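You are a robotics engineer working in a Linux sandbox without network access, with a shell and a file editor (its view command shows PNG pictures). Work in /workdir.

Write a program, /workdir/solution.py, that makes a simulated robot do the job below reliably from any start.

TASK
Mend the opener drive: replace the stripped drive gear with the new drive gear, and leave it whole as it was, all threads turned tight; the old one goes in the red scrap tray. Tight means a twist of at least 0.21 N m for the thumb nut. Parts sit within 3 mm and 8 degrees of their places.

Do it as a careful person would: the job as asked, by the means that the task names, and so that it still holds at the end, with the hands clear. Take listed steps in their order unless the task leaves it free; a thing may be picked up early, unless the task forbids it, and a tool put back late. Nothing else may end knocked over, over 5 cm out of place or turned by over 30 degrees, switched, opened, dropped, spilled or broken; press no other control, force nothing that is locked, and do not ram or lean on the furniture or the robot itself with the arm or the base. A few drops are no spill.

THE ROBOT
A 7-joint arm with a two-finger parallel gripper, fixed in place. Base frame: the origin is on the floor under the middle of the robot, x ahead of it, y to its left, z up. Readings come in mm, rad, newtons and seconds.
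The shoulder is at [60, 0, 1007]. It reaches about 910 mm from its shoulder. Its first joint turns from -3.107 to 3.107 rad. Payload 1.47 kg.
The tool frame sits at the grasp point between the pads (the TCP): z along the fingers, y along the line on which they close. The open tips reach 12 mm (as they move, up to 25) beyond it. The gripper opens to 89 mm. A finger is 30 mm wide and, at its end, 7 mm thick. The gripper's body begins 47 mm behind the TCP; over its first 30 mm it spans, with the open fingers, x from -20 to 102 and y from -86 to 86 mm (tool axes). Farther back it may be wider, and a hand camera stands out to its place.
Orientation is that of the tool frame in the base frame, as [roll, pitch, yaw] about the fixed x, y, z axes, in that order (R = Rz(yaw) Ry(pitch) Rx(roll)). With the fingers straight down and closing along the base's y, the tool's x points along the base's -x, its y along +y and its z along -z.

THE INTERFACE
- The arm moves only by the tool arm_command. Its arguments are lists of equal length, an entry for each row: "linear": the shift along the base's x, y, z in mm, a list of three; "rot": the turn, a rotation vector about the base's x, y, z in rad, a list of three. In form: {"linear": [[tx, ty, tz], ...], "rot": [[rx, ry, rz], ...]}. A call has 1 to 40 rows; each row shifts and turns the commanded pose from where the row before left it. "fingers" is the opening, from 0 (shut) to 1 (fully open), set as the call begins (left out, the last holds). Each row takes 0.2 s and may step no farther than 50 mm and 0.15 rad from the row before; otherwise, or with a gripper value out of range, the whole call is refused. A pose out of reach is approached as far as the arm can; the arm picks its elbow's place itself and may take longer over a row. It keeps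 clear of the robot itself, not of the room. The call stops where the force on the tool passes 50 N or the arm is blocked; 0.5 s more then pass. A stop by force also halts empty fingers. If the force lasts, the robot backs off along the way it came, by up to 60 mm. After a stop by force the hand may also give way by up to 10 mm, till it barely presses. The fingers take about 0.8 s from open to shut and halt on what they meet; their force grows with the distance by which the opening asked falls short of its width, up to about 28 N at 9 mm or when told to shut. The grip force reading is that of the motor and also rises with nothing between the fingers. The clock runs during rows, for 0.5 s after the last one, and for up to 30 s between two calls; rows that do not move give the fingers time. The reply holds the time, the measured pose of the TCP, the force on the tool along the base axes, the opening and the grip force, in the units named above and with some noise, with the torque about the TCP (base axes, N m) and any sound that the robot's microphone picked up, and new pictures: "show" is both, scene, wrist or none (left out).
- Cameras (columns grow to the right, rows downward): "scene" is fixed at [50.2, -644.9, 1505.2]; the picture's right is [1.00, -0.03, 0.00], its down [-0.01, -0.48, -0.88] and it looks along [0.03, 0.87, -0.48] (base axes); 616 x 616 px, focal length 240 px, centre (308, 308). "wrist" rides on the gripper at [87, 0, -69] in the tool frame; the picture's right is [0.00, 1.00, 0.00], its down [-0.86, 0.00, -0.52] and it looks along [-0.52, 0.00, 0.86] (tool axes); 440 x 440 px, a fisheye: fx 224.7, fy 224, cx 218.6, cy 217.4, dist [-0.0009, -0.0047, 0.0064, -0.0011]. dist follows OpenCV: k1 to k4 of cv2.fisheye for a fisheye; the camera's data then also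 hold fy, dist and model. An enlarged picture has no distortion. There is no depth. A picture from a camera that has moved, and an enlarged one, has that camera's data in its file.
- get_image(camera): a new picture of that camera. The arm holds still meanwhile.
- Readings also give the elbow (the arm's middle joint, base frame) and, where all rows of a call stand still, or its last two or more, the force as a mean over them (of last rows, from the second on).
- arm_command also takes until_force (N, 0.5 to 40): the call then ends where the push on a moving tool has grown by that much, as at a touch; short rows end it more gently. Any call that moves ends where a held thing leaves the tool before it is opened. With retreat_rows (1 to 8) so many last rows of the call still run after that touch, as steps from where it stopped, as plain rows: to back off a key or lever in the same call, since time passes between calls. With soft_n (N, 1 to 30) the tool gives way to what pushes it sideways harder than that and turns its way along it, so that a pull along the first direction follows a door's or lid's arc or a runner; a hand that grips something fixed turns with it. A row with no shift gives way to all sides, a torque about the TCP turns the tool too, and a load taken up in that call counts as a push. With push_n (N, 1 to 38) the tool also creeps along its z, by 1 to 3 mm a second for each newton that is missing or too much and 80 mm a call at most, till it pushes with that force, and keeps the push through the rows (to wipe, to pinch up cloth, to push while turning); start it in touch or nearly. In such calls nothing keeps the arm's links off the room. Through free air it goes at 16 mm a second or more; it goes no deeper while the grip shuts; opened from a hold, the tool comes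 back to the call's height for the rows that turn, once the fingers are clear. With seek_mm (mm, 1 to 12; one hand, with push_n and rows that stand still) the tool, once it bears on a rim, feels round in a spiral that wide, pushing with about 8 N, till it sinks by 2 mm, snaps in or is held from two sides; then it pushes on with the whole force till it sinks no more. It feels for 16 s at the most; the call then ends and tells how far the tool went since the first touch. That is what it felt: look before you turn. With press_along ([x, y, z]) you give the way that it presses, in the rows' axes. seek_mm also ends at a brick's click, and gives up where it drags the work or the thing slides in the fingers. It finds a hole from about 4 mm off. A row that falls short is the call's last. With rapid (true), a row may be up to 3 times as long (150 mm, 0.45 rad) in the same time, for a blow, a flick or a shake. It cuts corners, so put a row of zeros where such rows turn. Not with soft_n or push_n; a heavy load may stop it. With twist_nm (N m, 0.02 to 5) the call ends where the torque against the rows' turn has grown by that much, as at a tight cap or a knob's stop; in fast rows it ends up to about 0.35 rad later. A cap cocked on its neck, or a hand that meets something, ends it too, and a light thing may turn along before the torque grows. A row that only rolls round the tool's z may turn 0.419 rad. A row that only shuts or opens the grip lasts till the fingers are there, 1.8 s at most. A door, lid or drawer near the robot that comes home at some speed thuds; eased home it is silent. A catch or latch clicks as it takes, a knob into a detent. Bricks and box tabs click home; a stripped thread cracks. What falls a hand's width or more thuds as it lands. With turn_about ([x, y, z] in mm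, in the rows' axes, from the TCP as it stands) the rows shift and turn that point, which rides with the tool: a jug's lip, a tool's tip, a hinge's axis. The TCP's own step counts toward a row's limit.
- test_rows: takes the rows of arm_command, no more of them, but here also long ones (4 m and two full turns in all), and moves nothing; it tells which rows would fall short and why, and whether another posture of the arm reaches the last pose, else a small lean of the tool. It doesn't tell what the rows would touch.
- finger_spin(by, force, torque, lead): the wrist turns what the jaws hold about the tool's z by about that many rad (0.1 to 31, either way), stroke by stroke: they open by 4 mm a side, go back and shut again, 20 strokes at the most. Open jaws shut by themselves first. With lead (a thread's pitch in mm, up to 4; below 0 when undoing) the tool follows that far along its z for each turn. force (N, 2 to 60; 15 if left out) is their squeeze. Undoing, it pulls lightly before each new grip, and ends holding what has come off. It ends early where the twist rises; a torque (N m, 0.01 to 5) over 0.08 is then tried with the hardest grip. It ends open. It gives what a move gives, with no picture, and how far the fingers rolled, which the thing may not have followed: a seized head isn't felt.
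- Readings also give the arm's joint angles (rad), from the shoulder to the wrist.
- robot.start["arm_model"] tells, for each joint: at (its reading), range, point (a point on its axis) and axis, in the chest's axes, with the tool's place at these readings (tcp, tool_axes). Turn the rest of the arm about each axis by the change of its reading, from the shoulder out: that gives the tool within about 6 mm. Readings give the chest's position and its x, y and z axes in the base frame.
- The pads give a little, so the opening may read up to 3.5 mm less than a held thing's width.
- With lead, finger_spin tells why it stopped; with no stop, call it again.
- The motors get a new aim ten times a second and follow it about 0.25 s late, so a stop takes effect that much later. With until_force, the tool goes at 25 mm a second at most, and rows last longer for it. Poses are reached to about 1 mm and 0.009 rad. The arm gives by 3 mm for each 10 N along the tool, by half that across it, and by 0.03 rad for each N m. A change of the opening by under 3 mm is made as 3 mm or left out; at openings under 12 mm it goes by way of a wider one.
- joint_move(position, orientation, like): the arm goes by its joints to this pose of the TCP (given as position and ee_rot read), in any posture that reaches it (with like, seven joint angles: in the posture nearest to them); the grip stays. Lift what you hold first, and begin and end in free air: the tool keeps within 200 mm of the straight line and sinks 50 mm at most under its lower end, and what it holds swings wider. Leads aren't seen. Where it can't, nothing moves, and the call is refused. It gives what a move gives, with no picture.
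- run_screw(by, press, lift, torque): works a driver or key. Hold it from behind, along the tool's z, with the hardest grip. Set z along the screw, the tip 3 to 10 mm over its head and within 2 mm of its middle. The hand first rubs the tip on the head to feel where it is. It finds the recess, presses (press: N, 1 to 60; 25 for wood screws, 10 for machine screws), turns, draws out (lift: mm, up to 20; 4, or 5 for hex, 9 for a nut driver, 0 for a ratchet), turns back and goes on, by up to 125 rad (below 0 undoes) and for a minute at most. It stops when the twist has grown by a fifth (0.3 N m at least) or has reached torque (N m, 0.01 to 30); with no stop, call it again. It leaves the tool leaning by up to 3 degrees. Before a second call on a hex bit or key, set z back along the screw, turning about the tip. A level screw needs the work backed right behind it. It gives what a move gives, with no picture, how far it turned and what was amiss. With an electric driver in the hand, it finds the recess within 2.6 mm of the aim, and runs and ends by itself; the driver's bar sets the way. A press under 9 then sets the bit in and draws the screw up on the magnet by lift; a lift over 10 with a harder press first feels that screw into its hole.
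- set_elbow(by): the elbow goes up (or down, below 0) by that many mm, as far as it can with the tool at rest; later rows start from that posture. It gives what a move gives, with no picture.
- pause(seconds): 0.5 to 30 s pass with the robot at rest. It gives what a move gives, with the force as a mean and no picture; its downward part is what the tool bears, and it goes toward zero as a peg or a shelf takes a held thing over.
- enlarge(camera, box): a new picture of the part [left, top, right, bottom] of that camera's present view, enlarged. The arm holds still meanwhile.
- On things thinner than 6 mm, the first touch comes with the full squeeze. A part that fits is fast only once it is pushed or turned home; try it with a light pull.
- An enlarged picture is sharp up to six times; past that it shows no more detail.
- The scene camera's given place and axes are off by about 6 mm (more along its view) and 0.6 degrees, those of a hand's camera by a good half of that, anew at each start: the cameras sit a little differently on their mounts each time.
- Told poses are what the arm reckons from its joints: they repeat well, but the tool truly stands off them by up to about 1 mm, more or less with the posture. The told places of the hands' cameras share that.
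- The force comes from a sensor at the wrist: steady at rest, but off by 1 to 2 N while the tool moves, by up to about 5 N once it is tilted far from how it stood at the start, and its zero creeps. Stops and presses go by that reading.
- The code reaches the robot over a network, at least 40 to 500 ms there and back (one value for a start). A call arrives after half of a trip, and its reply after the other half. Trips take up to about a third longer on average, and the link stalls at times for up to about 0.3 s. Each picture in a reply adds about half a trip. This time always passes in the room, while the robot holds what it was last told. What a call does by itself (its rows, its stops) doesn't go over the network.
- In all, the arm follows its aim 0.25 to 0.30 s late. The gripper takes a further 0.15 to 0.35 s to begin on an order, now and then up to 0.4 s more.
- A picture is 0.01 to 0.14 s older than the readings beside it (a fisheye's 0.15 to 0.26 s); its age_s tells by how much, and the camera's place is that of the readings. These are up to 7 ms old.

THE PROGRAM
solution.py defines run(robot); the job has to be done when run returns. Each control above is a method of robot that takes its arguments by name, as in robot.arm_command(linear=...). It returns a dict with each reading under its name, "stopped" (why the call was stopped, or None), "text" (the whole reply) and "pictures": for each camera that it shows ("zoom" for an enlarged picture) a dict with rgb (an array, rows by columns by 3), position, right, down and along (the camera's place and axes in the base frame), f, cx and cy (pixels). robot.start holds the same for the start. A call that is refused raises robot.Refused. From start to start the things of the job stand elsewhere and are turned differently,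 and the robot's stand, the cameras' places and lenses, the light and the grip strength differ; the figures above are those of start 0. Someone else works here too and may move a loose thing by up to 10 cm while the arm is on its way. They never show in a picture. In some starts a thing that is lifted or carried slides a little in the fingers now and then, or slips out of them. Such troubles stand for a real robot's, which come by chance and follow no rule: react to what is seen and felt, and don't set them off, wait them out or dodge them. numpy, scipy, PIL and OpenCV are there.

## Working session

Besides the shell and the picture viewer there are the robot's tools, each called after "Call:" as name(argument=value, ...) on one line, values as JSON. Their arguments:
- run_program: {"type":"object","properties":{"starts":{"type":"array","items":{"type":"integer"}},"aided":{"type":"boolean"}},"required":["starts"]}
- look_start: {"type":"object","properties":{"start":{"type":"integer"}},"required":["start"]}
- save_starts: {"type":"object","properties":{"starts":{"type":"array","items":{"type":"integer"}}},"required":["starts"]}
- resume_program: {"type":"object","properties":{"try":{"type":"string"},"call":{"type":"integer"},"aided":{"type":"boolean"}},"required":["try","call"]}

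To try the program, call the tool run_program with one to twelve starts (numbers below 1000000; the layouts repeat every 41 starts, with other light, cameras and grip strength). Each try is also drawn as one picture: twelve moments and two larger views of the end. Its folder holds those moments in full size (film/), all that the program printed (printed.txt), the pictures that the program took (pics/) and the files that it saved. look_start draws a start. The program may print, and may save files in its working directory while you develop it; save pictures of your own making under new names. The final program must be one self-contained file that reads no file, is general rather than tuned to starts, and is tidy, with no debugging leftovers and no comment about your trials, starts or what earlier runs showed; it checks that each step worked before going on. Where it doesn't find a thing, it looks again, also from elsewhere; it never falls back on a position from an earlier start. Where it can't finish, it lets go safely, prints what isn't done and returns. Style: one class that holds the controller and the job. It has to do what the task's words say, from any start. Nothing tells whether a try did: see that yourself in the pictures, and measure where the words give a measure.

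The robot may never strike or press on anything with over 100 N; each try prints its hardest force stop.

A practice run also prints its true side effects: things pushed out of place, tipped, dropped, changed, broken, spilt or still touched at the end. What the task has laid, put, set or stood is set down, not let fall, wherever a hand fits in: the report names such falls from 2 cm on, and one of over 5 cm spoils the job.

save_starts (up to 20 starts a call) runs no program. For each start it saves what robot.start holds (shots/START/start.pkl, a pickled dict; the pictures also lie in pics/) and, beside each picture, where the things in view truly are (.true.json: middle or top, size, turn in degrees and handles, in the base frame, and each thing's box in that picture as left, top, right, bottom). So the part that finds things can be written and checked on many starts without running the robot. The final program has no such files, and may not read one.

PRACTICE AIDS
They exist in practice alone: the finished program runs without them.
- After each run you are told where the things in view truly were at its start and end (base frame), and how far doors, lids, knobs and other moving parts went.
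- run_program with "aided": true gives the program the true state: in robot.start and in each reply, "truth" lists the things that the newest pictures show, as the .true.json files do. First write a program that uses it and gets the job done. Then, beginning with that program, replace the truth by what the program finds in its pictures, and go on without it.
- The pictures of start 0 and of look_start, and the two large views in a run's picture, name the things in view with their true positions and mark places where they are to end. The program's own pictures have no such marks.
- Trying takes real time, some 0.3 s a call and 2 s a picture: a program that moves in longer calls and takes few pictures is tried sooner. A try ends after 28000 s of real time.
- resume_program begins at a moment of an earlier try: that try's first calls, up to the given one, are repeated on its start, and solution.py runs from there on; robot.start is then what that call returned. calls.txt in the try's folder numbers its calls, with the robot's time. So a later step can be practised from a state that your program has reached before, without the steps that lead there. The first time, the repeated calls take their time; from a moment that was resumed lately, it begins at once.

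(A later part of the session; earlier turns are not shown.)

```bash
cd /workdir && sed -n 1,420p main.py
```

```text
"""Mends the opener drive: takes the stack off the shaft, puts the stripped gear in the scrap tray,
builds the stack up again on the new gear and turns the thumb nut tight.

Lengths are in mm, angles in rad, forces in N and twists in N m. The drive's frame has its origin on
the bench under the shaft, u along the bracket and v away from the robot. The tool's heading is the
bearing in which its camera looks. A thing's foot is the middle of its underside.
"""
from types import SimpleNamespace as Record

import cv2
import numpy as np
from scipy.spatial.transform import Rotation

X, Y, Z = np.eye(3)
TAU = 2 * np.pi

# The arm and the gripper.
SHOULDER = np.array([60.0, 0.0, 1007.0])
ARM_LENGTH, HAND_LENGTH, WRIST_OFFSET = 643.0, 247.0, 76.0
FULL_OPENING = 89.0
FINGER_PLAY = 12.0      # how much wider than a part the jaws open
WRIST_SWING = 2.0       # how far the last joint is turned to either side in a stroke
FINGERS_DOWN = np.diag([-1.0, 1.0, -1.0])
LYING_LEAN, INVERTED_LEAN = 0.12, 0.35  # the pitches at which parts are taken that have to be turned over
STEEP, STEEPEST = -0.5, -1.1    # the pitch from which the hand has to point sideways, and the least pitch

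# The drive; heights count from the bench.
BENCH_HEIGHT = 740.0    # for the first look only; it is measured afterwards
BRACKET_TOP, SHAFT_TIP, CLEAR_HEIGHT, SURVEY_HEIGHT = 95.5, 122.8, 136.0, 265.0
TRAY_FLOOR = 4.0
THREAD_PITCH, THREAD_LENGTH = 1.5, 9.4
TWIST_AIM, TWIST_ENOUGH = 0.30, 0.24
NUT_DRAG = 0.04         # about how far the nut turns the limit gear along as it becomes tight

GOOD_FIT = 0.55         # the share of a thing's edges that has to show where they belong
PARTIAL_FIT = 0.35      # the same on the shaft, which hides some of them
GLARE = np.log(200)     # the lightness from which a colour may be washed out


# ---------------------------------------------------------------- geometry

def altered(record, **changes):
    return Record(**{**vars(record), **changes})


def wrap(angle, period=TAU):
    return (angle + period / 2) % period - period / 2


def turned(vector):
    """The rotation matrix of a rotation vector (or of many)."""
    return Rotation.from_rotvec(vector).as_matrix()


def turn_between(start, end):
    return Rotation.from_matrix(end @ start.T).as_rotvec()


def level(bearing):
    """The level unit vector at a bearing (or at many)."""
    return np.stack([np.cos(bearing), np.sin(bearing), np.zeros_like(bearing)], -1)


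def bearing_of(vector):
    return np.arctan2(vector[1], vector[0])


def tilt_of(axes):
    return np.arccos(np.clip(axes[2, 2], -1, 1))


def upturned(shape, place):
    """The same pose, told from the part's other end."""
    return altered(place, foot=place.foot + place.axes[:, 2] * shape.height, axes=place.axes * [1, -1, -1])


def lowest(shape, place):
    """The height of a part's lowest point."""
    return min(placed(np.vstack([shape.body, shape.body * [1, 1, 0]]), place.foot, place.axes)[:, 2])


def resting(shape, point, axes, score=0.0):
    """The pose of a part that is turned that way and rests on the level of a point, with its middle over it."""
    foot = point - axes[:, 2] * shape.height / 2
    return Record(foot=foot + Z * (point[2] - lowest(shape, Record(foot=foot, axes=axes))), axes=axes, score=score)


def middle_of(shape, place):
    return place.foot + place.axes[:, 2] * shape.height / 2


def overturned(shape, place):
    """Whether a round part leans too far to be gripped as it is when it stands."""
    return shape.waist is not None and tilt_of(place.axes) > 0.45


def inverted(shape, place):
    return overturned(shape, place) and tilt_of(place.axes) > 2.3


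def grip_width(shape, place):
    return 2 * shape.radius if inverted(shape, place) else shape.width


def averted(shape, place, eye):
    """Whether it is a part's underside that faces the eye."""
    return place.axes[:, 2] @ (eye - place.foot) < shape.height / 2


def span(half, step):
    return np.arange(-half, half + step / 2, step)


def grid(*axes):
    return np.stack(np.meshgrid(*axes, indexing='ij'), -1).reshape(-1, len(axes))


def tool_axes(heading, pitch=0.0, roll=0.0):
    """The tool pointing down; pitch leans the fingers toward the heading."""
    return Rotation.from_euler('ZYX', [heading, -pitch, roll]).as_matrix() @ FINGERS_DOWN


def tip_reach(opening):
    """How far the finger tips stand out beyond the TCP at an opening."""
    return np.interp(opening, [0, 18, 30, 44, 60, 76, 89], [24.1, 25.2, 24.7, 23.4, 21.1, 16.9, 12.4])


def in_reach(tcp, tool):
    """Whether the arm reaches this pose (or these places of the TCP)."""
    arm = tcp - HAND_LENGTH * tool[:, 2] - SHOULDER
    along = arm @ tool[:, 2]
    return np.hypot(np.sqrt((arm ** 2).sum(-1) - along ** 2) - WRIST_OFFSET, along) < ARM_LENGTH


def wrist_angle(tcp, heading):
    """About where the last joint stands at this place (or these places) and heading."""
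    return wrap(np.arctan2(tcp[..., 1] - SHOULDER[1], tcp[..., 0] - SHOULDER[0]) - heading - TAU / 2)


def heading_for(tcp, wrist):
    """The heading at which, at this place, the last joint stands at about that angle."""
    return bearing_of(tcp - SHOULDER) - TAU / 2 - wrist


def angles_of(tcp, tool):
    """Heading, pitch and roll, the heading counted as the wrist has to turn to get there."""
    heading, pitch, roll = Rotation.from_matrix(tool @ FINGERS_DOWN).as_euler('ZYX')
    return np.array([heading_for(tcp, wrist_angle(tcp, heading)), -pitch, roll])


def hand_clearance(tcps, tool, opening, obstacles):
    """For each place of the TCP, how far the gripper and its camera stay from the obstacles' points."""
    x, y, z = np.moveaxis((obstacles - tcps[:, None]) @ tool, -1, 0)
    y, jaw, tip = np.abs(y), opening / 2, tip_reach(opening)
    blocks = [(-15, 15, jaw - FINGER_PLAY / 2, jaw + 7, tip), (-15, 15, jaw, jaw + 14, tip - 10),
              (-16, 16, jaw, jaw + 30, -12), (-20, 20, jaw, jaw + 42, -30), (-35, 102, -80, 80, -47),
              (-70, 70, -70, 70, -100)]
    return np.min([np.max([back - x, x - front, inner - y, y - outer, z - end], 0).min(1)
                   for back, front, inner, outer, end in blocks], 0)


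# ---------------------------------------------------------------- shapes
# An outline is a row of edge points with outward normals, in its thing's frame. It shows in a colour
# channel as a step of about the given size (outside less inside), read gap mm to either side of it.
# Where a wall under it faces the camera, the edge that shows is the foot of that wall.

def outline(points, normals, channel, step, gap, wall=0.0, signed=True):
    return Record(points=points, normals=normals, channel=channel, step=step, gap=gap, wall=wall, signed=signed)


def ring(radius, z, count=12):
    return level((np.arange(count) + 0.5) * TAU / count) * radius + Z * z


def circle(radius, z, channel, step, gap, count=24, x=0.0, **more):
    return outline(ring(radius, z, count) + X * x, ring(1, 0, count), channel, step, gap, **more)


def toothed(radius, depth, teeth, z, channel, step, **more):
    angle = np.arange(4 * teeth) * TAU / (4 * teeth)
    normals = level(angle) + level(angle + TAU / 4) * (np.sin(teeth * angle) * depth * teeth / radius)[:, None]
    points = level(angle) * (radius + depth * np.cos(teeth * angle))[:, None] + Z * z
    return outline(points, normals / np.linalg.norm(normals, axis=1, keepdims=True), channel, step, 0.45, **more)


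def oblong(length, width, z, channel, step, gap, pitch, **more):
    sides = ((X, length, width), (-X, length, width), (Y, width, length), (-Y, width, length))
    points, normals = zip(*[(normal * out / 2 + np.cross(Z, normal) * s + Z * z, normal) for normal, out, along in sides
                            for s in span(pitch * ((along / 2 - 4) // pitch), pitch)])
    return outline(np.array(points), np.array(normals), channel, step, gap, **more)


def slab(length, width, z, pitch=8):
    """Points that cover a level rectangle."""
    return grid(*[np.linspace(-side / 2, side / 2, int(side / pitch) + 2) for side in (length, width)], [z])


def rim(length, width, z):
    """Points that follow a level rectangle's edges closely."""
    points = slab(length, width, z, 4)
    return points[np.abs(points[:, :2] / [length, width]).max(1) > 0.499]


def lying(shape, radii, channel, step, silhouette=True):
    """A round part on its side, about its middle and with its top toward x: the upper arcs of its two rims, and
    its flanks. The radii are spread evenly from its foot to its top."""
    angles = span(1.0, 0.25) * (1.0 if silhouette else 0.7)
    profile, lines = np.c_[np.linspace(-0.48, 0.48, len(radii)) * shape.height, radii], []
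    for x, radius in profile[[0, -1]]:
        arc = X * x + radius * (np.outer(np.sin(angles), Y) + np.outer(np.cos(angles), Z))
        lines.append(outline(arc, np.sign(arc * X), channel, step, 1.2, wall=2 * arc[:, 2:] * silhouette))
    flanks = np.array([(x, side * radius, 0) for x, radius in profile[1:-1] for side in (-1, 1)])
    lines.append(outline(flanks, np.sign(flanks * Y), channel, step, 1.2, signed=silhouette))
    return altered(shape, rough=lines, face=grid((-2, 2), (-4, 4), [min(radii) - 0.5]))


def drive_gear(label, edge, tints):
    return Record(
        label=label, height=36, radius=34, width=28, tips=24, seat=46.5, teeth=32, period=TAU / 2, stride=2.5,
        waist=11, side=TAU / 4,
        body=np.vstack([ring(34, 22, 32), ring(22, 22, 16), ring(14, 36), [Z * 36]]), face=ring(27, 22), tints=tints,
        rough=[circle(6.75, 36, 'light', 0.3, 2.5), circle(6.75, 36, 'light', 0.3, 1.5), edge],
        exact=[circle(6.7, 36.2, 'light', 0.15, 0.6, 60), toothed(32.45, -1.67, 32, 22, 'light', -0.1, signed=False)])


def flat_side(gear):
    """A drive gear on its head: its teeth are then level with the mouth of its bore."""
    rough, exact = ([altered(line, points=line.points * [1, 1, 0] + Z * gear.height) for line in lines]
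                    for lines in (gear.rough, gear.exact))
    return altered(gear, face=ring(24, gear.height), rough=rough, exact=exact)


# The fields of a shape:
#   width, tips   the width at which it is gripped, and the finger tips' height over its foot
#   waist, side   for a round part, its height for a grip upside down, and the tilt at which it lies on its side
#   seat, period  its foot's height on the drive, and the turn after which it looks the same
#   stride, body  the step of a search for it, and points on its upper side
#   face, tints   points on its face, and their colours as (channel, value, tolerance)
#   rough, exact  outlines for finding it and for measuring it
BRACKET_ARMS = grid((-40, -30, 30, 40), (-9, 9), [0])
SHAPES = {
    'nut': Record(
        label='thumb nut', height=12, radius=15, width=30, tips=2, seat=112.5, teeth=24, period=TAU / 24, stride=2,
        waist=6, side=TAU / 4,
        body=np.vstack([ring(15, 12, 16), [Z * 12]]), face=ring(10, 12), tints=[('warm', -0.03, 0.17)],
        rough=[circle(5.8, 12, 'light', 0.25, 2), circle(14.7, 11.5, 'light', 0.08, 2, signed=False)],
        exact=[circle(5.45, 11.1, 'light', 0.15, 0.6, 30), toothed(14.3, 0.3, 24, 11.3, 'light', -0.1, wall=1.55),
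               circle(12.95, 12, 'light', -0.1, 0.3, 60)]),
    'limit': Record(
        label='limit gear', height=16, radius=16, width=32, tips=2.5, seat=96.5, teeth=16, period=TAU / 16, stride=2,
        waist=8, side=TAU / 4,
        body=np.vstack([ring(16, 16, 16), [Z * 16]]), face=ring(10, 16), tints=[('warm', -0.03, 0.17)],
        rough=[circle(7, 16, 'light', 0.1, 2.5), circle(14.8, 16, 'light', 0.4, 3, wall=16)],
        exact=[circle(6.72, 15.6, 'light', 0.08, 0.6, 60), toothed(14.4, 1.23, 16, 15.6, 'light', 0.1, signed=False)]),
    'bracket': Record(
        label='shaft bracket', height=10, radius=65, width=36, tips=1.5, seat=85.5, teeth=0, period=TAU / 2, stride=4,
        waist=None, side=TAU / 4,
        body=slab(126, 36, 10), face=BRACKET_ARMS + Z * 10, tints=[('warm', -0.45, 0.28)],
        rough=[oblong(126, 36, 10, 'warm', 0.2, 6, 9, wall=10), oblong(126, 36, 10, 'warm', 0.2, 3, 9, wall=10)],
        exact=[oblong(126, 36, 10, 'warm', 0.1, 0.8, 2, wall=10),
               circle(11.75, 10, 'light', 0.1, 0.6, 40, signed=False),
               *(circle(4.25, 10, 'light', 0.1, 0.6, x=x, signed=False) for x in (-50, 50))]),
    'bush': Record(
        label='bronze bushing', height=14, radius=14, width=22, tips=4.3, seat=82.5, teeth=0, period=TAU / 16,
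        stride=1.5, waist=1.5, side=1.83, body=np.vstack([ring(14, 3, 16), ring(11, 14)]),
        face=ring(8.4, 14), tints=[('warm', 0.55, 0.27), ('red', 0.2, 0.17)],
        rough=[circle(6.75, 14, 'light', 0.2, 1.6), circle(10.3, 14, 'light', 0.1, 1.6, signed=False)],
        exact=[circle(6.75, 14, 'light', 0.15, 0.6, 60), circle(9.9, 14, 'light', -0.1, 0.5, 60),
               circle(14, 2.5, 'warm', -0.1, 0.6, 40, wall=2)]),
    'old': drive_gear('stripped drive gear', circle(32, 22, 'red', 0.06, 4.5, signed=False),
                      [('warm', 0.36, 0.22), ('red', 0.1, 0.13)]),
    'new': drive_gear('new drive gear', circle(32, 22, 'light', -0.1, 4.5), [('warm', 0.0, 0.17)]),
    'tray': Record(
        label='scrap tray', height=30, radius=90, teeth=0, period=TAU / 4, stride=5,
        body=np.vstack([rim(130, 130, 30), rim(122, 122, 30), slab(110, 110, TRAY_FLOOR, 14)]),
        face=ring(52, TRAY_FLOOR), tints=[('red', 0.55, 0.3)],
        rough=[oblong(130, 130, 30, 'red', -0.2, 9, 14, wall=30), oblong(130, 130, 30, 'red', -0.2, 5, 14, wall=30)]),
}
# The parts whose underside looks otherwise than their top, each as if it stood on its head.
UNDERSIDES = {
    'bush': altered(SHAPES['bush'], face=ring(10.5, 14),
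                    rough=[circle(6.75, 14, 'light', 0.2, 1.6), circle(14, 14, 'warm', -0.2, 2, wall=3)],
                    exact=[circle(6.75, 14, 'light', 0.15, 0.6, 60), circle(14, 13.5, 'warm', -0.1, 0.6, 60, wall=2)]),
    'old': flat_side(SHAPES['old']),
    'new': flat_side(SHAPES['new']),
}
# The parts that may come to lie on their side.
LYING = {
    'nut': lying(SHAPES['nut'], [14.6] * 7, 'light', -0.15, silhouette=False),
    'limit': lying(SHAPES['limit'], [15] * 7, 'light', 0.3),
    'bush': lying(SHAPES['bush'], [13.8, 14] + [11] * 6 + [10.3], 'warm', -0.25),
}
STACK = ('nut', 'limit', 'bracket', 'bush', 'old')
DRIVE = Record(
    height=BRACKET_TOP, radius=100, period=TAU / 2, stride=4,
    face=BRACKET_ARMS + Z * BRACKET_TOP, tints=SHAPES['bracket'].tints,
    body=np.vstack([rim(160, 120, 18), slab(160, 120, 18, 16), slab(126, 92, 40, 10), ring(6, SHAFT_TIP, 6)]
                   + [ring(7, 85, 6) + X * u for u in (-50, 50)] + [[[u, 0, 102]] for u in (-50, 50)]),
    rough=[oblong(126, 36, BRACKET_TOP, 'warm', 0.2, 6, 9, wall=10),
           oblong(160, 120, 18, 'warm', -0.15, 8, 14, wall=18)],
    exact=[oblong(125.9, 35.9, BRACKET_TOP, 'warm', 0.1, 0.8, 2, wall=10),
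           circle(4.1, SHAFT_TIP, 'light', -0.25, 0.6, 72)])


# ---------------------------------------------------------------- pictures

def project(view, points):
    """The pixels at which points of the base frame show."""
    x, y, z = np.moveaxis((points - view.eye) @ view.axes, -1, 0)
    lens = view.lens
    if lens.get('model') == 'fisheye':
        r = np.hypot(x, y) + 1e-9
        t = np.arctan2(r, z)
        scale = t * np.polyval([*lens['dist'][::-1], 1], t * t) / r
    else:
        scale = 1 / np.maximum(z, 1e-3)
    return np.stack([lens['cx'] + lens['f'] * scale * x, lens['cy'] + lens.get('fy', lens['f']) * scale * y], -1)


def remount(view, mount):
    """Corrects the told place of a camera by a shift and a turn in the tool's axes."""
    lens = view.lens
    view.eye = lens['position'] + view.tool @ mount[:3]
    view.axes = turned(view.tool @ mount[3:]) @ np.array([lens['right'], lens['down'], lens['along']]).T
    return view


def make_view(picture, tcp, tool, mount, opening=None):
    """A picture as three channels whose steps hardly depend on the light. Given the opening, the gripper
    is blanked out."""
    view = remount(Record(lens=picture, tcp=tcp, tool=tool), mount)
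    rgb = cv2.GaussianBlur(picture['rgb'].astype(np.float32), (0, 0), 0.8)
    if opening is not None:
        mask = np.zeros(rgb.shape[:2], np.uint8)
        jaw, tip = opening / 2 + 1, tip_reach(opening)
        finger = [(jaw, tip), (jaw + 9, tip), (jaw + 22, -10), (72, -36), (jaw, -47)]
        solids = [np.array([(x, side * y, z) for x in (-15, 16) for y, z in finger]) for side in (-1, 1)]
        for corners in solids + [grid((-25, 35), (y, y + 25), (-44, -75)) for y in range(-100, 100, 25)]:
            cv2.fillConvexPoly(mask, cv2.convexHull(project(view, corners @ tool.T + tcp).astype(np.int32)), 1)
        if picture.get('model') == 'fisheye':
            rows, columns = np.indices(mask.shape)
            mask[np.hypot(columns - picture['cx'], rows - picture['cy']) > 1.05 * picture['f']] = 1
        rgb[mask > 0] = np.nan
    r, g, b = np.moveaxis(rgb, -1, 0)
    view.channels = {'light': np.log((r + g + b) / 3 + 15), 'warm': (r - b) / (r + b + 20),
                     'red': (r - g) / (r + g + 20)}
    return view


def read(view, channel, pixels):
    """The channel's values at these pixels; NaN where the picture shows nothing."""
    flat = pixels.reshape(-1, 2).astype(np.float32)
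    rows = np.resize(flat, (len(flat) // 1024 + 1, 1024, 2))
    values = cv2.remap(view.channels[channel], rows, None, cv2.INTER_LINEAR, borderValue=np.nan)
    return values.ravel()[:len(flat)].reshape(pixels.shape[:-1])


def placed(points, foot, axes):
    """A thing's points in the base frame, for one pose or many."""
    return points @ np.swapaxes(axes, -1, -2) + foot[..., None, :]


def placed_outline(view, line, foot, axes):
    points, normals = placed(line.points, foot, axes), line.normals @ np.swapaxes(axes, -1, -2)
    if np.any(line.wall):
        facing = ((view.eye - points) * normals).sum(-1, keepdims=True) > 0
        points = points - facing * line.wall * axes[..., None, :, 2]
    return points, normals


def seen_mean(values):
    """The mean over the last axis; it counts for less where under half of the values are seen."""
    return np.nansum(values, -1) / np.maximum(np.isfinite(values).sum(-1), values.shape[-1] / 2)


def tint_match(view, points, channel, value, tolerance):
    """How well the colour at each point matches, from 0 to 1; glare may hide any colour."""
    pixels = project(view, points)
    match = 1 / (1 + ((read(view, channel, pixels) - value) / tolerance) ** 6)
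    return np.maximum(match, 0.8 * (read(view, 'light', pixels) > GLARE))


def colour_likeness(view, shape, feet, axes):
    """How well a shape's colours show at each of many poses, from 0 to 1."""
    return np.prod([seen_mean(tint_match(view, placed(shape.face, feet, axes), *tint)) for tint in shape.tints], 0)


def likeness(view, lines, feet, axes):
    """How well the outlines show at each of many poses, from 0 to 1."""
    scores = []
    for line in lines:
        points, normals = placed_outline(view, line, feet, axes)
        inner, outer = (read(view, line.channel, project(view, points + side * line.gap * normals)) for side in (-1, 1))
        rise = np.tanh((outer - inner) / line.step)
        scores.append(seen_mean(rise if line.signed else np.abs(rise)))
    return np.prod(np.clip(scores, 0, 1), 0) ** (1 / len(lines))


def search(view, shape, centre, half, turns=None):
    """The likeliest places of a shape that stands level at the centre's height, within half of it."""
    offsets = grid(span(half, shape.stride), span(half, shape.stride), [0])
    feet, large = centre + offsets[np.linalg.norm(offsets, axis=1) < 1.15 * half], shape.radius > 40
    probes = ring(np.hypot(*shape.face[0, :2]), shape.face[0, 2], 10 if large else 4)
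    for tint in shape.tints:
        feet = feet[(tint_match(view, feet[:, None] + probes, *tint) > 0.17).sum(1) >= (2 if large else 3)]
    if not len(feet):
        return []
    if turns is None:
        turns = turned(np.outer(np.arange(0, shape.period, 0.1) if large else [0.0], Z))
    scores = np.hstack([[likeness(view, shape.rough, some, axes) * colour_likeness(view, shape, some, axes)
                         for axes in turns] for some in np.array_split(feet, len(feet) // 2000 + 1)])
    best, places = scores.max(0), []
    while len(places) < 4 and best.max() > 0:
        k = np.argmax(best)
        places.append(Record(score=best[k], foot=feet[k], axes=turns[np.argmax(scores[:, k])]))
        best[np.linalg.norm(feet - feet[k], axis=1) < shape.radius] = 0
    return places


def search_lying(view, name, centre, half):
```

```bash
cd /workdir && sed -n 420,900p main.py
```

```text
def search_lying(view, name, centre, half):
    """The likeliest poses of a round part that lies on its side with bare bench round most of it."""
    shape, places = SHAPES[name], []
    stride, step = (2.5, TAU / 24) if half > 20 else (0.7, TAU / 72)
    middle = middle_of(shape, resting(shape, centre, turned(Y * shape.side)))
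    turns = turned(np.outer(np.arange(0, TAU, step), Z)) @ turned(Y * (shape.side - TAU / 4))
    for found in search(view, altered(LYING[name], stride=stride), middle, half, turns):
        below = np.append(found.foot[:2], centre[2])
        around = read(view, 'light', project(view, below + ring(2 * shape.radius, 0, 24)))
        if np.isfinite(around).any() and np.mean(np.abs(around - np.nanmedian(around)) < 0.15) > 0.5:
            places.append(resting(shape, below, found.axes @ turned(Y * TAU / 4), found.score))
    return places


def still_lying(view, name, place, bench):
    """The pose of a part that seemed to lie on its side, from a closer view. None if it doesn't lie there."""
    shape = SHAPES[name]
    middle = middle_of(shape, place)
    found = search_lying(view, name, np.append(middle[:2], bench), 12)
    standing = search(view, shape, np.append(middle[:2], bench), 12)
    if not found or found[0].score < 0.45 or standing and standing[0].score > max(0.72, found[0].score + 0.1):
        return None
    unmoved = np.linalg.norm(middle_of(shape, found[0]) - middle) < 3
    return place if unmoved and place.score > found[0].score + 0.1 else found[0]


def find_edges(view, line, foot, axes, reach):
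    """Looks for an outline's edge up to reach mm to both sides of it. Gives the points (in the thing's
    frame) whose edge shows, the edge's pixels, its normals in mm per pixel and how many points are in view."""
    points, normals = placed_outline(view, line, foot, axes)
    pixels = project(view, points)
    along = project(view, points + 0.1 * np.cross(axes[:, 2], normals)) - pixels
    across = along[:, ::-1] * [1, -1] / (np.linalg.norm(along, axis=1, keepdims=True) + 1e-12)
    across *= np.sign((across * (project(view, points + 0.1 * normals) - pixels)).sum(1, keepdims=True))
    size = np.linalg.norm(points - view.eye, axis=1).mean() / view.lens['f']
    half = np.ceil(max(reach / size, 1.5))
    offsets = span(half + 2, 0.5)
    profile = read(view, line.channel, pixels[:, None] + offsets[:, None] * across[:, None])
    rise = (profile[:, 6:] - profile[:, :-6]) / line.step
    visible = np.isfinite(rise).all(1)
    rise, offsets = np.nan_to_num(rise if line.signed else np.abs(rise)), offsets[3:-3]
    peaks = rise[:, 1:-1] * (rise[:, 1:-1] >= np.maximum(rise[:, :-2], rise[:, 2:]))
    best = np.argmax(peaks * np.exp(-0.5 * (offsets[1:-1] / half) ** 2), 1) + 1
    before, peak, after = (rise[np.arange(len(best)), best + k] for k in (-1, 0, 1))
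    shift = offsets[best] + 0.25 * np.clip((before - after) / np.minimum(before - 2 * peak + after, -1e-9), -2, 2)
    good = visible & (peak > 0.4) & (peak >= before) & (peak >= after)
    return Record(view=view, points=((points - foot) @ axes)[good], pixels=(pixels + shift[:, None] * across)[good],
                  across=across[good] * size, visible=visible.sum())


def misfits(found, foot, axes):
    """How far, in mm, the found edges lie from where this pose would put them."""
    return np.concatenate([((project(edges.view, placed(edges.points, foot, axes)) - edges.pixels) * edges.across)
                           for edges in found]).sum(1)


def adjust(errors_of, values, guess, slack, scale):
    """Least squares that pays little heed to errors over scale and holds the values within slack of the guess."""
    for _ in range(8):
        errors = errors_of(values)
        slopes = np.stack([(errors_of(values + step) - errors) * 1e3 for step in np.diag(slack) * 1e-3])
        weighted = slopes * 4 / (1 + (errors / scale) ** 2)
        pull = weighted @ errors + (values - guess) / slack
        values = values - slack * np.linalg.solve(weighted @ slopes.T + np.eye(len(values)), pull)
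    return values


def moved(shape, place, values, hinges=np.eye(3)):
    """The pose after a shift of the part's top, a tilt about it and a turn about the part's own axis."""
    axes = turned(values[..., 3:5] @ hinges[:, :2].T) @ place.axes @ turned(values[..., 5:] * Z)
    return place.foot + values[..., :3] + (place.axes[:, 2] - axes[..., 2]) * shape.height, axes


def fit_part(view, shape, pose_of, guess, slack):
    """Fits a part's edges. pose_of(values) gives its foot and axes, the last value being its turn about its
    own axis. Gives the pose, with the share of the edges that fit it as its score."""
    def refit(values, lines, reach, centre, room):
        found = [find_edges(view, line, *pose_of(values), reach) for line in lines]
        return found, adjust(lambda trial: misfits(found, *pose_of(trial)), values, centre, room, reach / 3)

    values, reaches = np.array(guess, float), (1.2 * shape.stride, 0.6 * shape.stride, 0.8, 0.6)
    if shape.teeth:
        for reach in reaches[:3]:
            _, values = refit(values, shape.exact[:1], reach, values, 0.04 * slack)
        foot, axes = pose_of(values)
        turns = span(0.5, 1 / 12) * TAU / shape.teeth
        values[-1] += turns[np.argmax(likeness(view, shape.exact[1:2], foot, axes @ turned(np.outer(turns, Z))))]
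        reaches = (1.0, 0.7, 0.5)
    for reach in reaches:
        found, values = refit(values, shape.exact, reach, np.append(guess[:-1], values[-1]), slack)
    foot, axes = pose_of(values)
    expected = max(sum(edges.visible for edges in found), 0.4 * sum(len(line.points) for line in shape.exact))
    return Record(foot=foot, axes=axes, score=(np.abs(misfits(found, foot, axes)) < 0.3).sum() / expected)


def best_fit(view, shape, pose_of, tried, slack, lines):
    """The fit that starts from the expected pose, unless one from the likeliest of the tried ones is clearly better."""
    scores = likeness(view, lines, *pose_of(tried))
    starts = [np.zeros(6)]
    for _ in range(5):
        starts.append(tried[np.argmax(scores)])
        scores[(np.abs(tried - starts[-1]) < [3, 3, 3, 0.1, 0.1, 0.1]).all(1)] = 0
    fits = [fit_part(view, shape, pose_of, start, np.array(slack)) for start in starts]
    return max(fits, key=lambda fit: fit.score + 0.06 * (fit is fits[0]))


def fit_loose(view, shape, place, bench, props):
    """Fits a part near a place: standing on the bench, unless another pose fits clearly better and the part
    can rest that way, on its edge or on one of the props."""
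    top = place.foot + place.axes[:, 2] * shape.height
    ray = (top - view.eye) / (top - view.eye)[2]
    sideways, tilts = span(3 * shape.stride, shape.stride), span(0.3, 0.15)
    tried = grid(sideways, sideways, span(16, 8), tilts, tilts, [0])
    tried[:, :3] = tried[:, :3] * [1, 1, 0] + tried[:, 2:3] * ray
    fit = best_fit(view, shape, lambda values: moved(shape, place, values, place.axes), tried,
                   [6, 6, 8, 0.2, 0.2, 0.3], shape.rough)
    top = fit.foot + fit.axes[:, 2] * shape.height
    standing = Record(foot=top + (bench + shape.height - top[2]) * ray - Z * shape.height,
                      axes=turned(Z * bearing_of(fit.axes[:, 0])))
    flat = fit_part(view, shape, lambda values: moved(shape, standing, values), np.zeros(6),
                    np.array([6, 6, 0.4, 1e-3, 1e-3, 0.3]))
    propped = np.linalg.norm((props - fit.foot)[:, :2], axis=1).min() < shape.radius + 3
    if not propped and fit.foot[2] < bench + 9 and tilt_of(fit.axes) < 0.25:
        flat.score = max(flat.score, fit.score - 0.1)
    fit = flat if flat.score > fit.score - 0.12 and tilt_of(fit.axes) < 0.8 else fit
    fit.score += 0.25 * likeness(view, shape.rough, fit.foot, fit.axes) - 0.2
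    fit.score *= colour_likeness(view, shape, fit.foot, fit.axes) > 0.4
    return fit


def along_slot(view, place):
    """A drive gear's axes with x along the dark line that marks its slot; that lies between two teeth."""
    turns = place.axes @ turned(np.outer(np.arange(16) * TAU / 32, Z))
    line = grid(np.r_[-22:-15, 16:23], [0], [21])
    left, middle, right = (read(view, 'light', project(view, placed(line + Y * y, place.foot, turns)))
                           for y in (-2.5, 0, 2.5))
    return turns[np.argmax(np.nansum(np.clip(np.minimum(left, right) - middle, 0, 0.5), 1))]


class Mechanic:
    """Drives the arm, keeps track of where the parts are, and does the job.

    InterruptedError means that a part left the fingers, RuntimeError that the job can't go on."""

    def __init__(self, robot):
        self.robot, self.reply = robot, robot.start
        self.aim, self.aim_tool = self.tcp, self.tool   # the commanded pose
        self.at_rest = True
        self.mount = np.zeros(6)                        # the measured error of the hand camera's told place
        self.origin, self.bearing = np.zeros(3), 0.0    # the drive's frame
        self.places = {}                                # foot and axes of each thing that is not in the hand
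        self.mounted = set()                            # the parts that are on the shaft
        self.held, self.hold = None, None               # the part in the hand, and its pose in the tool frame
        self.taken = []                                 # points where something unknown was in the way
        self.misses = []                                # the headings of the grasps that have just failed

    # ------------------------------------------------------------ the arm

    @property
    def tcp(self):
        return np.array(self.reply['position'])

    @property
    def tool(self):
        return Rotation.from_euler('xyz', self.reply['ee_rot']).as_matrix()

    @property
    def force(self):
        return np.array(self.reply['force'])

    @property
    def wrist(self):
        return self.reply['joint angles'][6]

    @property
    def heading(self):
        return angles_of(self.tcp, self.tool)[0]

    def at(self, u, v, height):
        """A point of the drive's frame in the base frame."""
        return self.origin + turned(Z * self.bearing) @ [u, v, height]

    def send(self, shifts, turns, **options):
        """Runs rows and keeps track of the commanded pose. Tells whether they were stopped."""
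        self.reply = self.robot.arm_command(linear=np.array(shifts).tolist(), rot=np.array(turns).tolist(), **options)
        self.at_rest = False
        stop, total = self.reply['stopped'] or '', np.sum(shifts, 0)
        if "row's line" in stop:
            self.aim = self.aim + total * ((self.tcp - self.aim) @ total) / max(total @ total, 1e-9)
        elif stop or 'out of reach' in self.reply['text']:
            self.aim, self.aim_tool = self.tcp, self.tool
        else:
            self.aim = self.aim + total
            for turn in turns:
                self.aim_tool = turned(turn) @ self.aim_tool
        if self.held and ('left the tool' in stop or self.reply['grip_width'] < self.hold.width - 8):
            raise InterruptedError
        return bool(stop)

    def glide(self, tcp, tool, step, **options):
        """Moves straight to a pose, drawing in where the way leaves the arm's reach. Tells whether it was stopped."""
        start, end = np.append(self.aim, angles_of(self.aim, self.aim_tool)), np.append(tcp, angles_of(tcp, tool))
        count = int(max(np.linalg.norm((end - start)[:3]) / step, np.linalg.norm((end - start)[3:]) / 0.13)) + 1
        points, tools = [self.aim], [self.aim_tool]
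        for pose in np.linspace(start, end, count + 1)[1:]:
            point, axes = pose[:3], tool_axes(*pose[3:])
            while not in_reach(point, axes):
                point = point - level(bearing_of(point - SHOULDER))
            points.append(point)
            tools.append(axes)
        shifts, turns = np.diff(points, axis=0), [turn_between(*pair) for pair in zip(tools, tools[1:])]
        return any(self.send(shifts[k:k + 40], turns[k:k + 40], **options) for k in range(0, count, 40))

    def settle(self):
        """In free air, brings the tracked command back near the measured pose. Tells whether it had strayed."""
        shift, turn = self.aim - self.tcp, turn_between(self.tool, self.aim_tool)
        self.aim, self.aim_tool = self.tcp + np.clip(shift, -0.6, 0.6), turned(np.clip(turn, -0.006, 0.006)) @ self.tool
        return np.abs(shift).max() > 0.9 or np.abs(turn).max() > 0.009

    def go(self, tcp, tool=None, step=25, **options):
        """Moves to a pose in free air. With until_force, tells whether it touched something on the way."""
        tool = self.aim_tool if tool is None else tool
        for _ in range(2):
            if self.glide(tcp, tool, step, **options):
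                if 'until_force' not in options:
                    raise RuntimeError('the arm ran into something')
                return True
            if not self.settle():
                break
        return False

    def shift(self, by, wait=0):
        """A short move from the commanded pose, for a hand that is under load."""
        self.send([by] + [0 * Z] * wait, [0 * Z] * (wait + 1))

    def feel(self, height, force, step=2):
        """Moves up or down by that much. Tells whether it was stopped by that force."""
        return self.glide(self.aim + Z * height, self.aim_tool, step, until_force=force)

    def roll(self, angle, rise=0.0, step=0.3, wait=0, **options):
        """Turns the upright hand about its own axis, counterclockwise from above. Tells whether it was stopped."""
        count = int(abs(angle) / step) + 1
        return self.send([Z * rise / count] * count + [0 * Z] * wait,
                         [-self.aim_tool[:, 2] * angle / count] * count + [0 * Z] * wait, **options)

    def swing(self, angle, rise=0.0, **options):
        """Turns the hand about the shaft, however it leans. Tells whether it was stopped."""
        count = int(abs(angle) / 0.14) + 1
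        arms = turned(np.outer(np.linspace(0, angle, count + 1), Z)) @ (self.aim - self.origin)
        return self.send(np.diff(arms, axis=0) + Z * rise / count, [Z * angle / count] * count, **options)

    def travel_height(self):
        """The TCP's height at which the fingers and what they hold pass over the drive."""
        return self.origin[2] + CLEAR_HEIGHT + max(self.overhang(self.aim_tool) if self.held else 0, 27)

    def rise(self, step=12):
        if self.aim[2] < self.travel_height() - 2:
            self.go(np.append(self.aim[:2], self.travel_height()), step=step)

    def travel(self, tcp, tool, **options):
        """Goes up if need be, and across to the pose or to above it. Unwinds the arm if its posture is in the way,
        and lifts the elbow if that has sunk to one side."""
        self.rise()
        goal, step = np.append(tcp[:2], max(tcp[2], self.travel_height())), 20 if self.held else 30
        self.go(goal, tool, step, **options)
        if 'out of reach' in self.reply['text']:
            self.go(np.append(self.aim[:2], self.origin[2] + SURVEY_HEIGHT))
            self.jump(self.at(0, -60, SURVEY_HEIGHT + 20), self.bearing)
            self.go(goal, tool, step, **options)
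        if abs(self.reply['joint angles'][2]) > 0.3 and abs(self.wrist) < 2 and tool[2, 2] < -0.99:
            self.reply = self.robot.set_elbow(by=200)
            self.settle()

    def open_jaws(self, opening):
        self.held = None
        self.send([0 * Z], [0 * Z], fingers=min(opening / FULL_OPENING, 1.0))

    def close_jaws(self, width):
        """Grips. Tells whether the jaws stopped at that width; if not, they open again."""
        self.send([0 * Z], [0 * Z], fingers=0.0)
        if -4.5 < self.reply['grip_width'] - width < 2.5:
            return True
        self.open_jaws(max(width, self.reply['grip_width']) + FINGER_PLAY)
        return False

    def pause(self, seconds=0.5):
        self.reply, self.at_rest = self.robot.pause(seconds=seconds), True

    # ------------------------------------------------------------ seeing

    def look(self, point=None, radius=0.0):
        """A picture of the hand's camera; given a point, enlarged to show that far round it."""
        if not self.at_rest:
            self.pause()
        if point is None:
            picture = self.robot.get_image(camera='wrist')['pictures']['wrist']
        else:
            start = self.robot.start
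            start_tool = Rotation.from_euler('xyz', start['ee_rot']).as_matrix()
            camera = remount(Record(lens=start['pictures']['wrist'], tool=start_tool), self.mount)
            point_then = start['position'] + start_tool @ self.tool.T @ (point - self.tcp)
            size = camera.lens['rgb'].shape[0]
            angle = np.arctan(radius / np.linalg.norm(point_then - camera.eye))
            half = int(np.clip(camera.lens['f'] * angle, size / 12 + 1, size / 3))
            x, y = np.clip(project(camera, point_then), half, size - half).astype(int).tolist()
            box = [x - half, y - half, x + half, y + half]
            picture = self.robot.enlarge(camera='wrist', box=box)['pictures']['zoom']
        return make_view(picture, self.tcp, self.tool, self.mount, self.reply['grip_width'])

    def jump(self, tcp, heading):
        """Goes by the joints to a pose high over the bench, with the elbow up and the wrist unwound."""
        tool = tool_axes(heading)
        while not in_reach(tcp, tool):
            tcp = tcp - level(bearing_of(tcp - SHOULDER))
        posture = [bearing_of(tcp - SHOULDER), 0.3, 0, 1.4, 0, 1.4, wrist_angle(tcp, heading)]
        try:
            self.reply = self.robot.joint_move(position=tcp.tolist(), like=[float(angle) for angle in posture],
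                                               orientation=Rotation.from_matrix(tool).as_euler('xyz').tolist())
            self.aim, self.aim_tool, self.at_rest = tcp, tool, False
            self.settle()
        except self.robot.Refused:
            self.go(tcp, tool)

    def drive_in(self, view, least):
        """Takes the drive's frame from a view; tells whether that shows it well enough."""
        found = search(view, DRIVE, SHOULDER * [1, 1, 0] + Z * BENCH_HEIGHT, 720)
        if not found or found[0].score < least:
            return False
        square = bearing_of(found[0].foot - SHOULDER) - TAU / 4
        self.origin, self.bearing = found[0].foot, square + wrap(bearing_of(found[0].axes[:, 0]) - square, TAU / 2)
        return True

    def first_views(self):
        """The pictures of the start, then looks to all sides from high up."""
        pictures, tcp, tool = self.robot.start['pictures'], self.tcp, self.tool
        yield make_view(pictures['wrist'], tcp, tool, self.mount, self.reply['grip_width'])
        yield make_view(pictures['scene'], tcp, tool, self.mount)
        for bearing in bearing_of(tcp - SHOULDER) + np.array([0.0, -0.7, 0.7, -1.4, 1.4]):
            self.jump(SHOULDER + level(bearing) * 450 + Z * 120, bearing - TAU / 4)
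            yield self.look()

    def find_drive(self):
        """Finds the drive, makes sure of it from above, and measures it."""
        for view in self.first_views():
            if self.drive_in(view, 0.35):
                self.jump(self.at(0, -60, SURVEY_HEIGHT + 20), self.bearing)
                if self.drive_in(self.look(), 0.45) and self.calibrate():
                    self.mounted = set(STACK)
                    self.places = {name: self.seat(name) for name in STACK}
                    return
        raise RuntimeError('the drive was not found')

    def calibrate(self):
        """Looks at the drive from all round, and fits its frame together with the error of the camera's mount."""
        views = []
        for u, v, height, turn, pitch, roll in (
                (0, -60, 265, 0, 0, 0), (0, 0, 220, 0, 0, 0), (0, 0, 162, 0, 0, 0), (-30, 0, 185, 0, 0.35, 0),
                (30, 0, 195, 0, -0.35, 0), (0, -30, 195, -1.6, 0, 0.3), (0, 0, 162, -1.6, 0, 0),
                (30, 0, 195, -1.6, 0, -0.3), (0, 0, 162, -3.14, 0, 0), (0, -40, 220, -3.14, 0, 0)):
            self.go(self.at(u, v, height), tool_axes(self.bearing + turn, pitch, roll), fingers=1.0)
            views.append(self.look(self.at(0, 0, 105), 68))

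        def errors_of(trial):
            for view in views:
                remount(view, trial[:6])
            return misfits(found, trial[6:9], turned(Z * trial[9]))

        values = guess = np.r_[np.zeros(6), self.origin, self.bearing]
        slack = np.array([4, 4, 4, 0.01, 0.01, 0.01, 10, 10, 10, 0.1])
        bracket, turns = altered(SHAPES['bracket'], stride=2), turned(np.outer(self.bearing + span(0.08, 0.04), Z))
        found = [find_edges(view, DRIVE.exact[0], place.foot - Z * bracket.seat, place.axes, 4)
                 for view in views for place in search(view, bracket, self.seat('bracket').foot, 30, turns)[:1]]
        if found:
            values = adjust(errors_of, values, guess, slack, 5)
        for reach, lines in ((4, 1), (1.5, 1), (1, 2), (0.7, 2)):
            found = [find_edges(remount(view, values[:6]), line, values[6:9], turned(Z * values[9]), reach)
                     for view in views for line in DRIVE.exact[:lines]]
            values = adjust(errors_of, values, guess, slack, reach / 3)
        if (np.abs(errors_of(values)) < 0.4).sum() < 0.6 * max(sum(edges.visible for edges in found), 1000):
            self.go(self.at(0, -60, SURVEY_HEIGHT), tool_axes(self.bearing))
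            return False
        self.mount, self.origin, self.bearing = values[:6], values[6:9], values[9]
        return True

    def seat(self, name):
        return Record(foot=self.at(0, 0, SHAPES[name].seat), axes=turned(Z * self.bearing))

    def inspect(self, name, place):
        """Measures a loose part near where it seems to be, in an enlarged picture. None if it isn't there."""
        shape, bench = SHAPES[name], self.origin[2]
        view = self.look(place.foot + place.axes[:, 2] * shape.height * 0.6, shape.radius + 14)
        if name in LYING and abs(place.axes[2, 2]) < 0.4:
            return still_lying(view, name, place, bench)
        under, props = averted(shape, place, view.eye), self.obstacles(name, bench)
        near = upturned(shape, place) if under else place
        fit = fit_loose(view, shape, near, bench, props)
        if name in UNDERSIDES:
            other = upturned(shape, fit_loose(view, UNDERSIDES[name], near, bench, props))
            fit = other if other.score > fit.score else fit
        elif under:
            fit = upturned(shape, fit)
        gap, ray = lowest(shape, fit) - bench, fit.foot - view.eye
        if fit.score < GOOD_FIT or gap < -8 or self.claimed(name, fit):
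            return None
        if overturned(shape, fit) and gap < 8:
            fit.foot = fit.foot - gap * ray / ray[2]
        elif name in ('old', 'new'):
            fit.axes = along_slot(view, fit)
        return fit

    def claimed(self, name, place):
        """Whether another part is known to stand there."""
        others = [other.foot for label, other in self.places.items() if label not in (name, 'tray')]
        return any(np.linalg.norm(place.foot - foot) < 9 for foot in others)

    def confirm(self, name, found, least):
        """Notes a thing at the first of the found places that stands a closer look. Tells whether one did."""
        for place in sorted(found, key=lambda place: -place.score)[:5]:
            if name == 'tray':
                place = place if place.score > 0.6 else None
            else:
                place = self.inspect(name, place) if place.score > least and not self.claimed(name, place) else None
            if place is not None:
                self.note(name, place)
                return True
        return False

    def sight(self, name, centre, half, heights=(0,)):
        """Searches the bench round a point from where the hand is, and the drive at the further heights."""
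        centre = np.append(centre[:2], self.origin[2])
        view = self.look(centre, half) if half < 200 else self.look()
        areas = [(centre, half)] + [(self.at(0, 0, height), 90) for height in heights[1:]]
        ends = [shapes[name] for shapes in (SHAPES, UNDERSIDES) if name in shapes]
        found = [place for shape in ends for area in areas for place in search(view, shape, *area)]
        return self.confirm(name, found, 0.4)

    def sight_lying(self, name, centre, half):
        """Searches the free bench round a point for a part that lies on its side."""
        centre = np.append(centre[:2], self.origin[2])
        view = self.look(centre, half) if half < 200 else self.look()
        known = self.obstacles(name, self.origin[2])[:, :2]
        found = [place for place in search_lying(view, name, centre, half) if self.within_bench(place.foot)
                 and np.linalg.norm(known - middle_of(SHAPES[name], place)[:2], axis=1).min() > 9]
        return self.confirm(name, found, 0.5)

    def within_bench(self, point):
        u, v, _ = (point - self.origin) @ turned(Z * self.bearing)
        return u < 240 and -180 < v < 140

    def note(self, name, place):
        """Notes a thing's place, turned by its symmetry to be as near as can be to how it last stood."""
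        if name in self.places:
            last = self.places[name].axes
            if name not in UNDERSIDES and last[:, 2] @ place.axes[:, 2] < -0.5:
                place = upturned(SHAPES[name], place)
            turn = bearing_of(place.axes.T @ last[:, 0])
            turn -= wrap(turn, SHAPES[name].period) * (name != 'bush')
            place = altered(place, axes=place.axes @ turned(Z * turn))
        self.places[name] = place

    def locate(self, name, fallen=False):
        """Finds a loose thing: where it was last, or else anywhere round the drive."""
        heights = (0, 30, 65, 100) if fallen else (0,)
        if name in self.places:
            foot = self.places[name].foot
            opening = FULL_OPENING if name == 'tray' else SHAPES[name].width + FINGER_PLAY
            self.travel(np.append(foot[:2], self.origin[2] + (230 if name == 'tray' else 0)), tool_axes(self.bearing),
                        fingers=opening / FULL_OPENING)
            if self.sight(name, foot, 150 if name == 'tray' else 110, heights):
                return
            if fallen and name in LYING and self.sight_lying(name, foot, 110):
                return
        for u, v, turn in ((100, -60, -3.14), (0, -60, 0), (-140, -70, -3.14), (0, 30, -1.57), (140, 20, -3.14),
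                           (-100, -130, -1.57), (180, -110, 0), (-200, 0, 0)):
            self.travel(self.at(u, v, SURVEY_HEIGHT), tool_axes(self.bearing + turn), fingers=1.0)
            if self.sight(name, self.tcp, 300, heights):
                return
            if fallen and name in LYING and self.sight_lying(name, self.tcp, 200):
                return
        raise RuntimeError(f'the {SHAPES[name].label} was not found')
```

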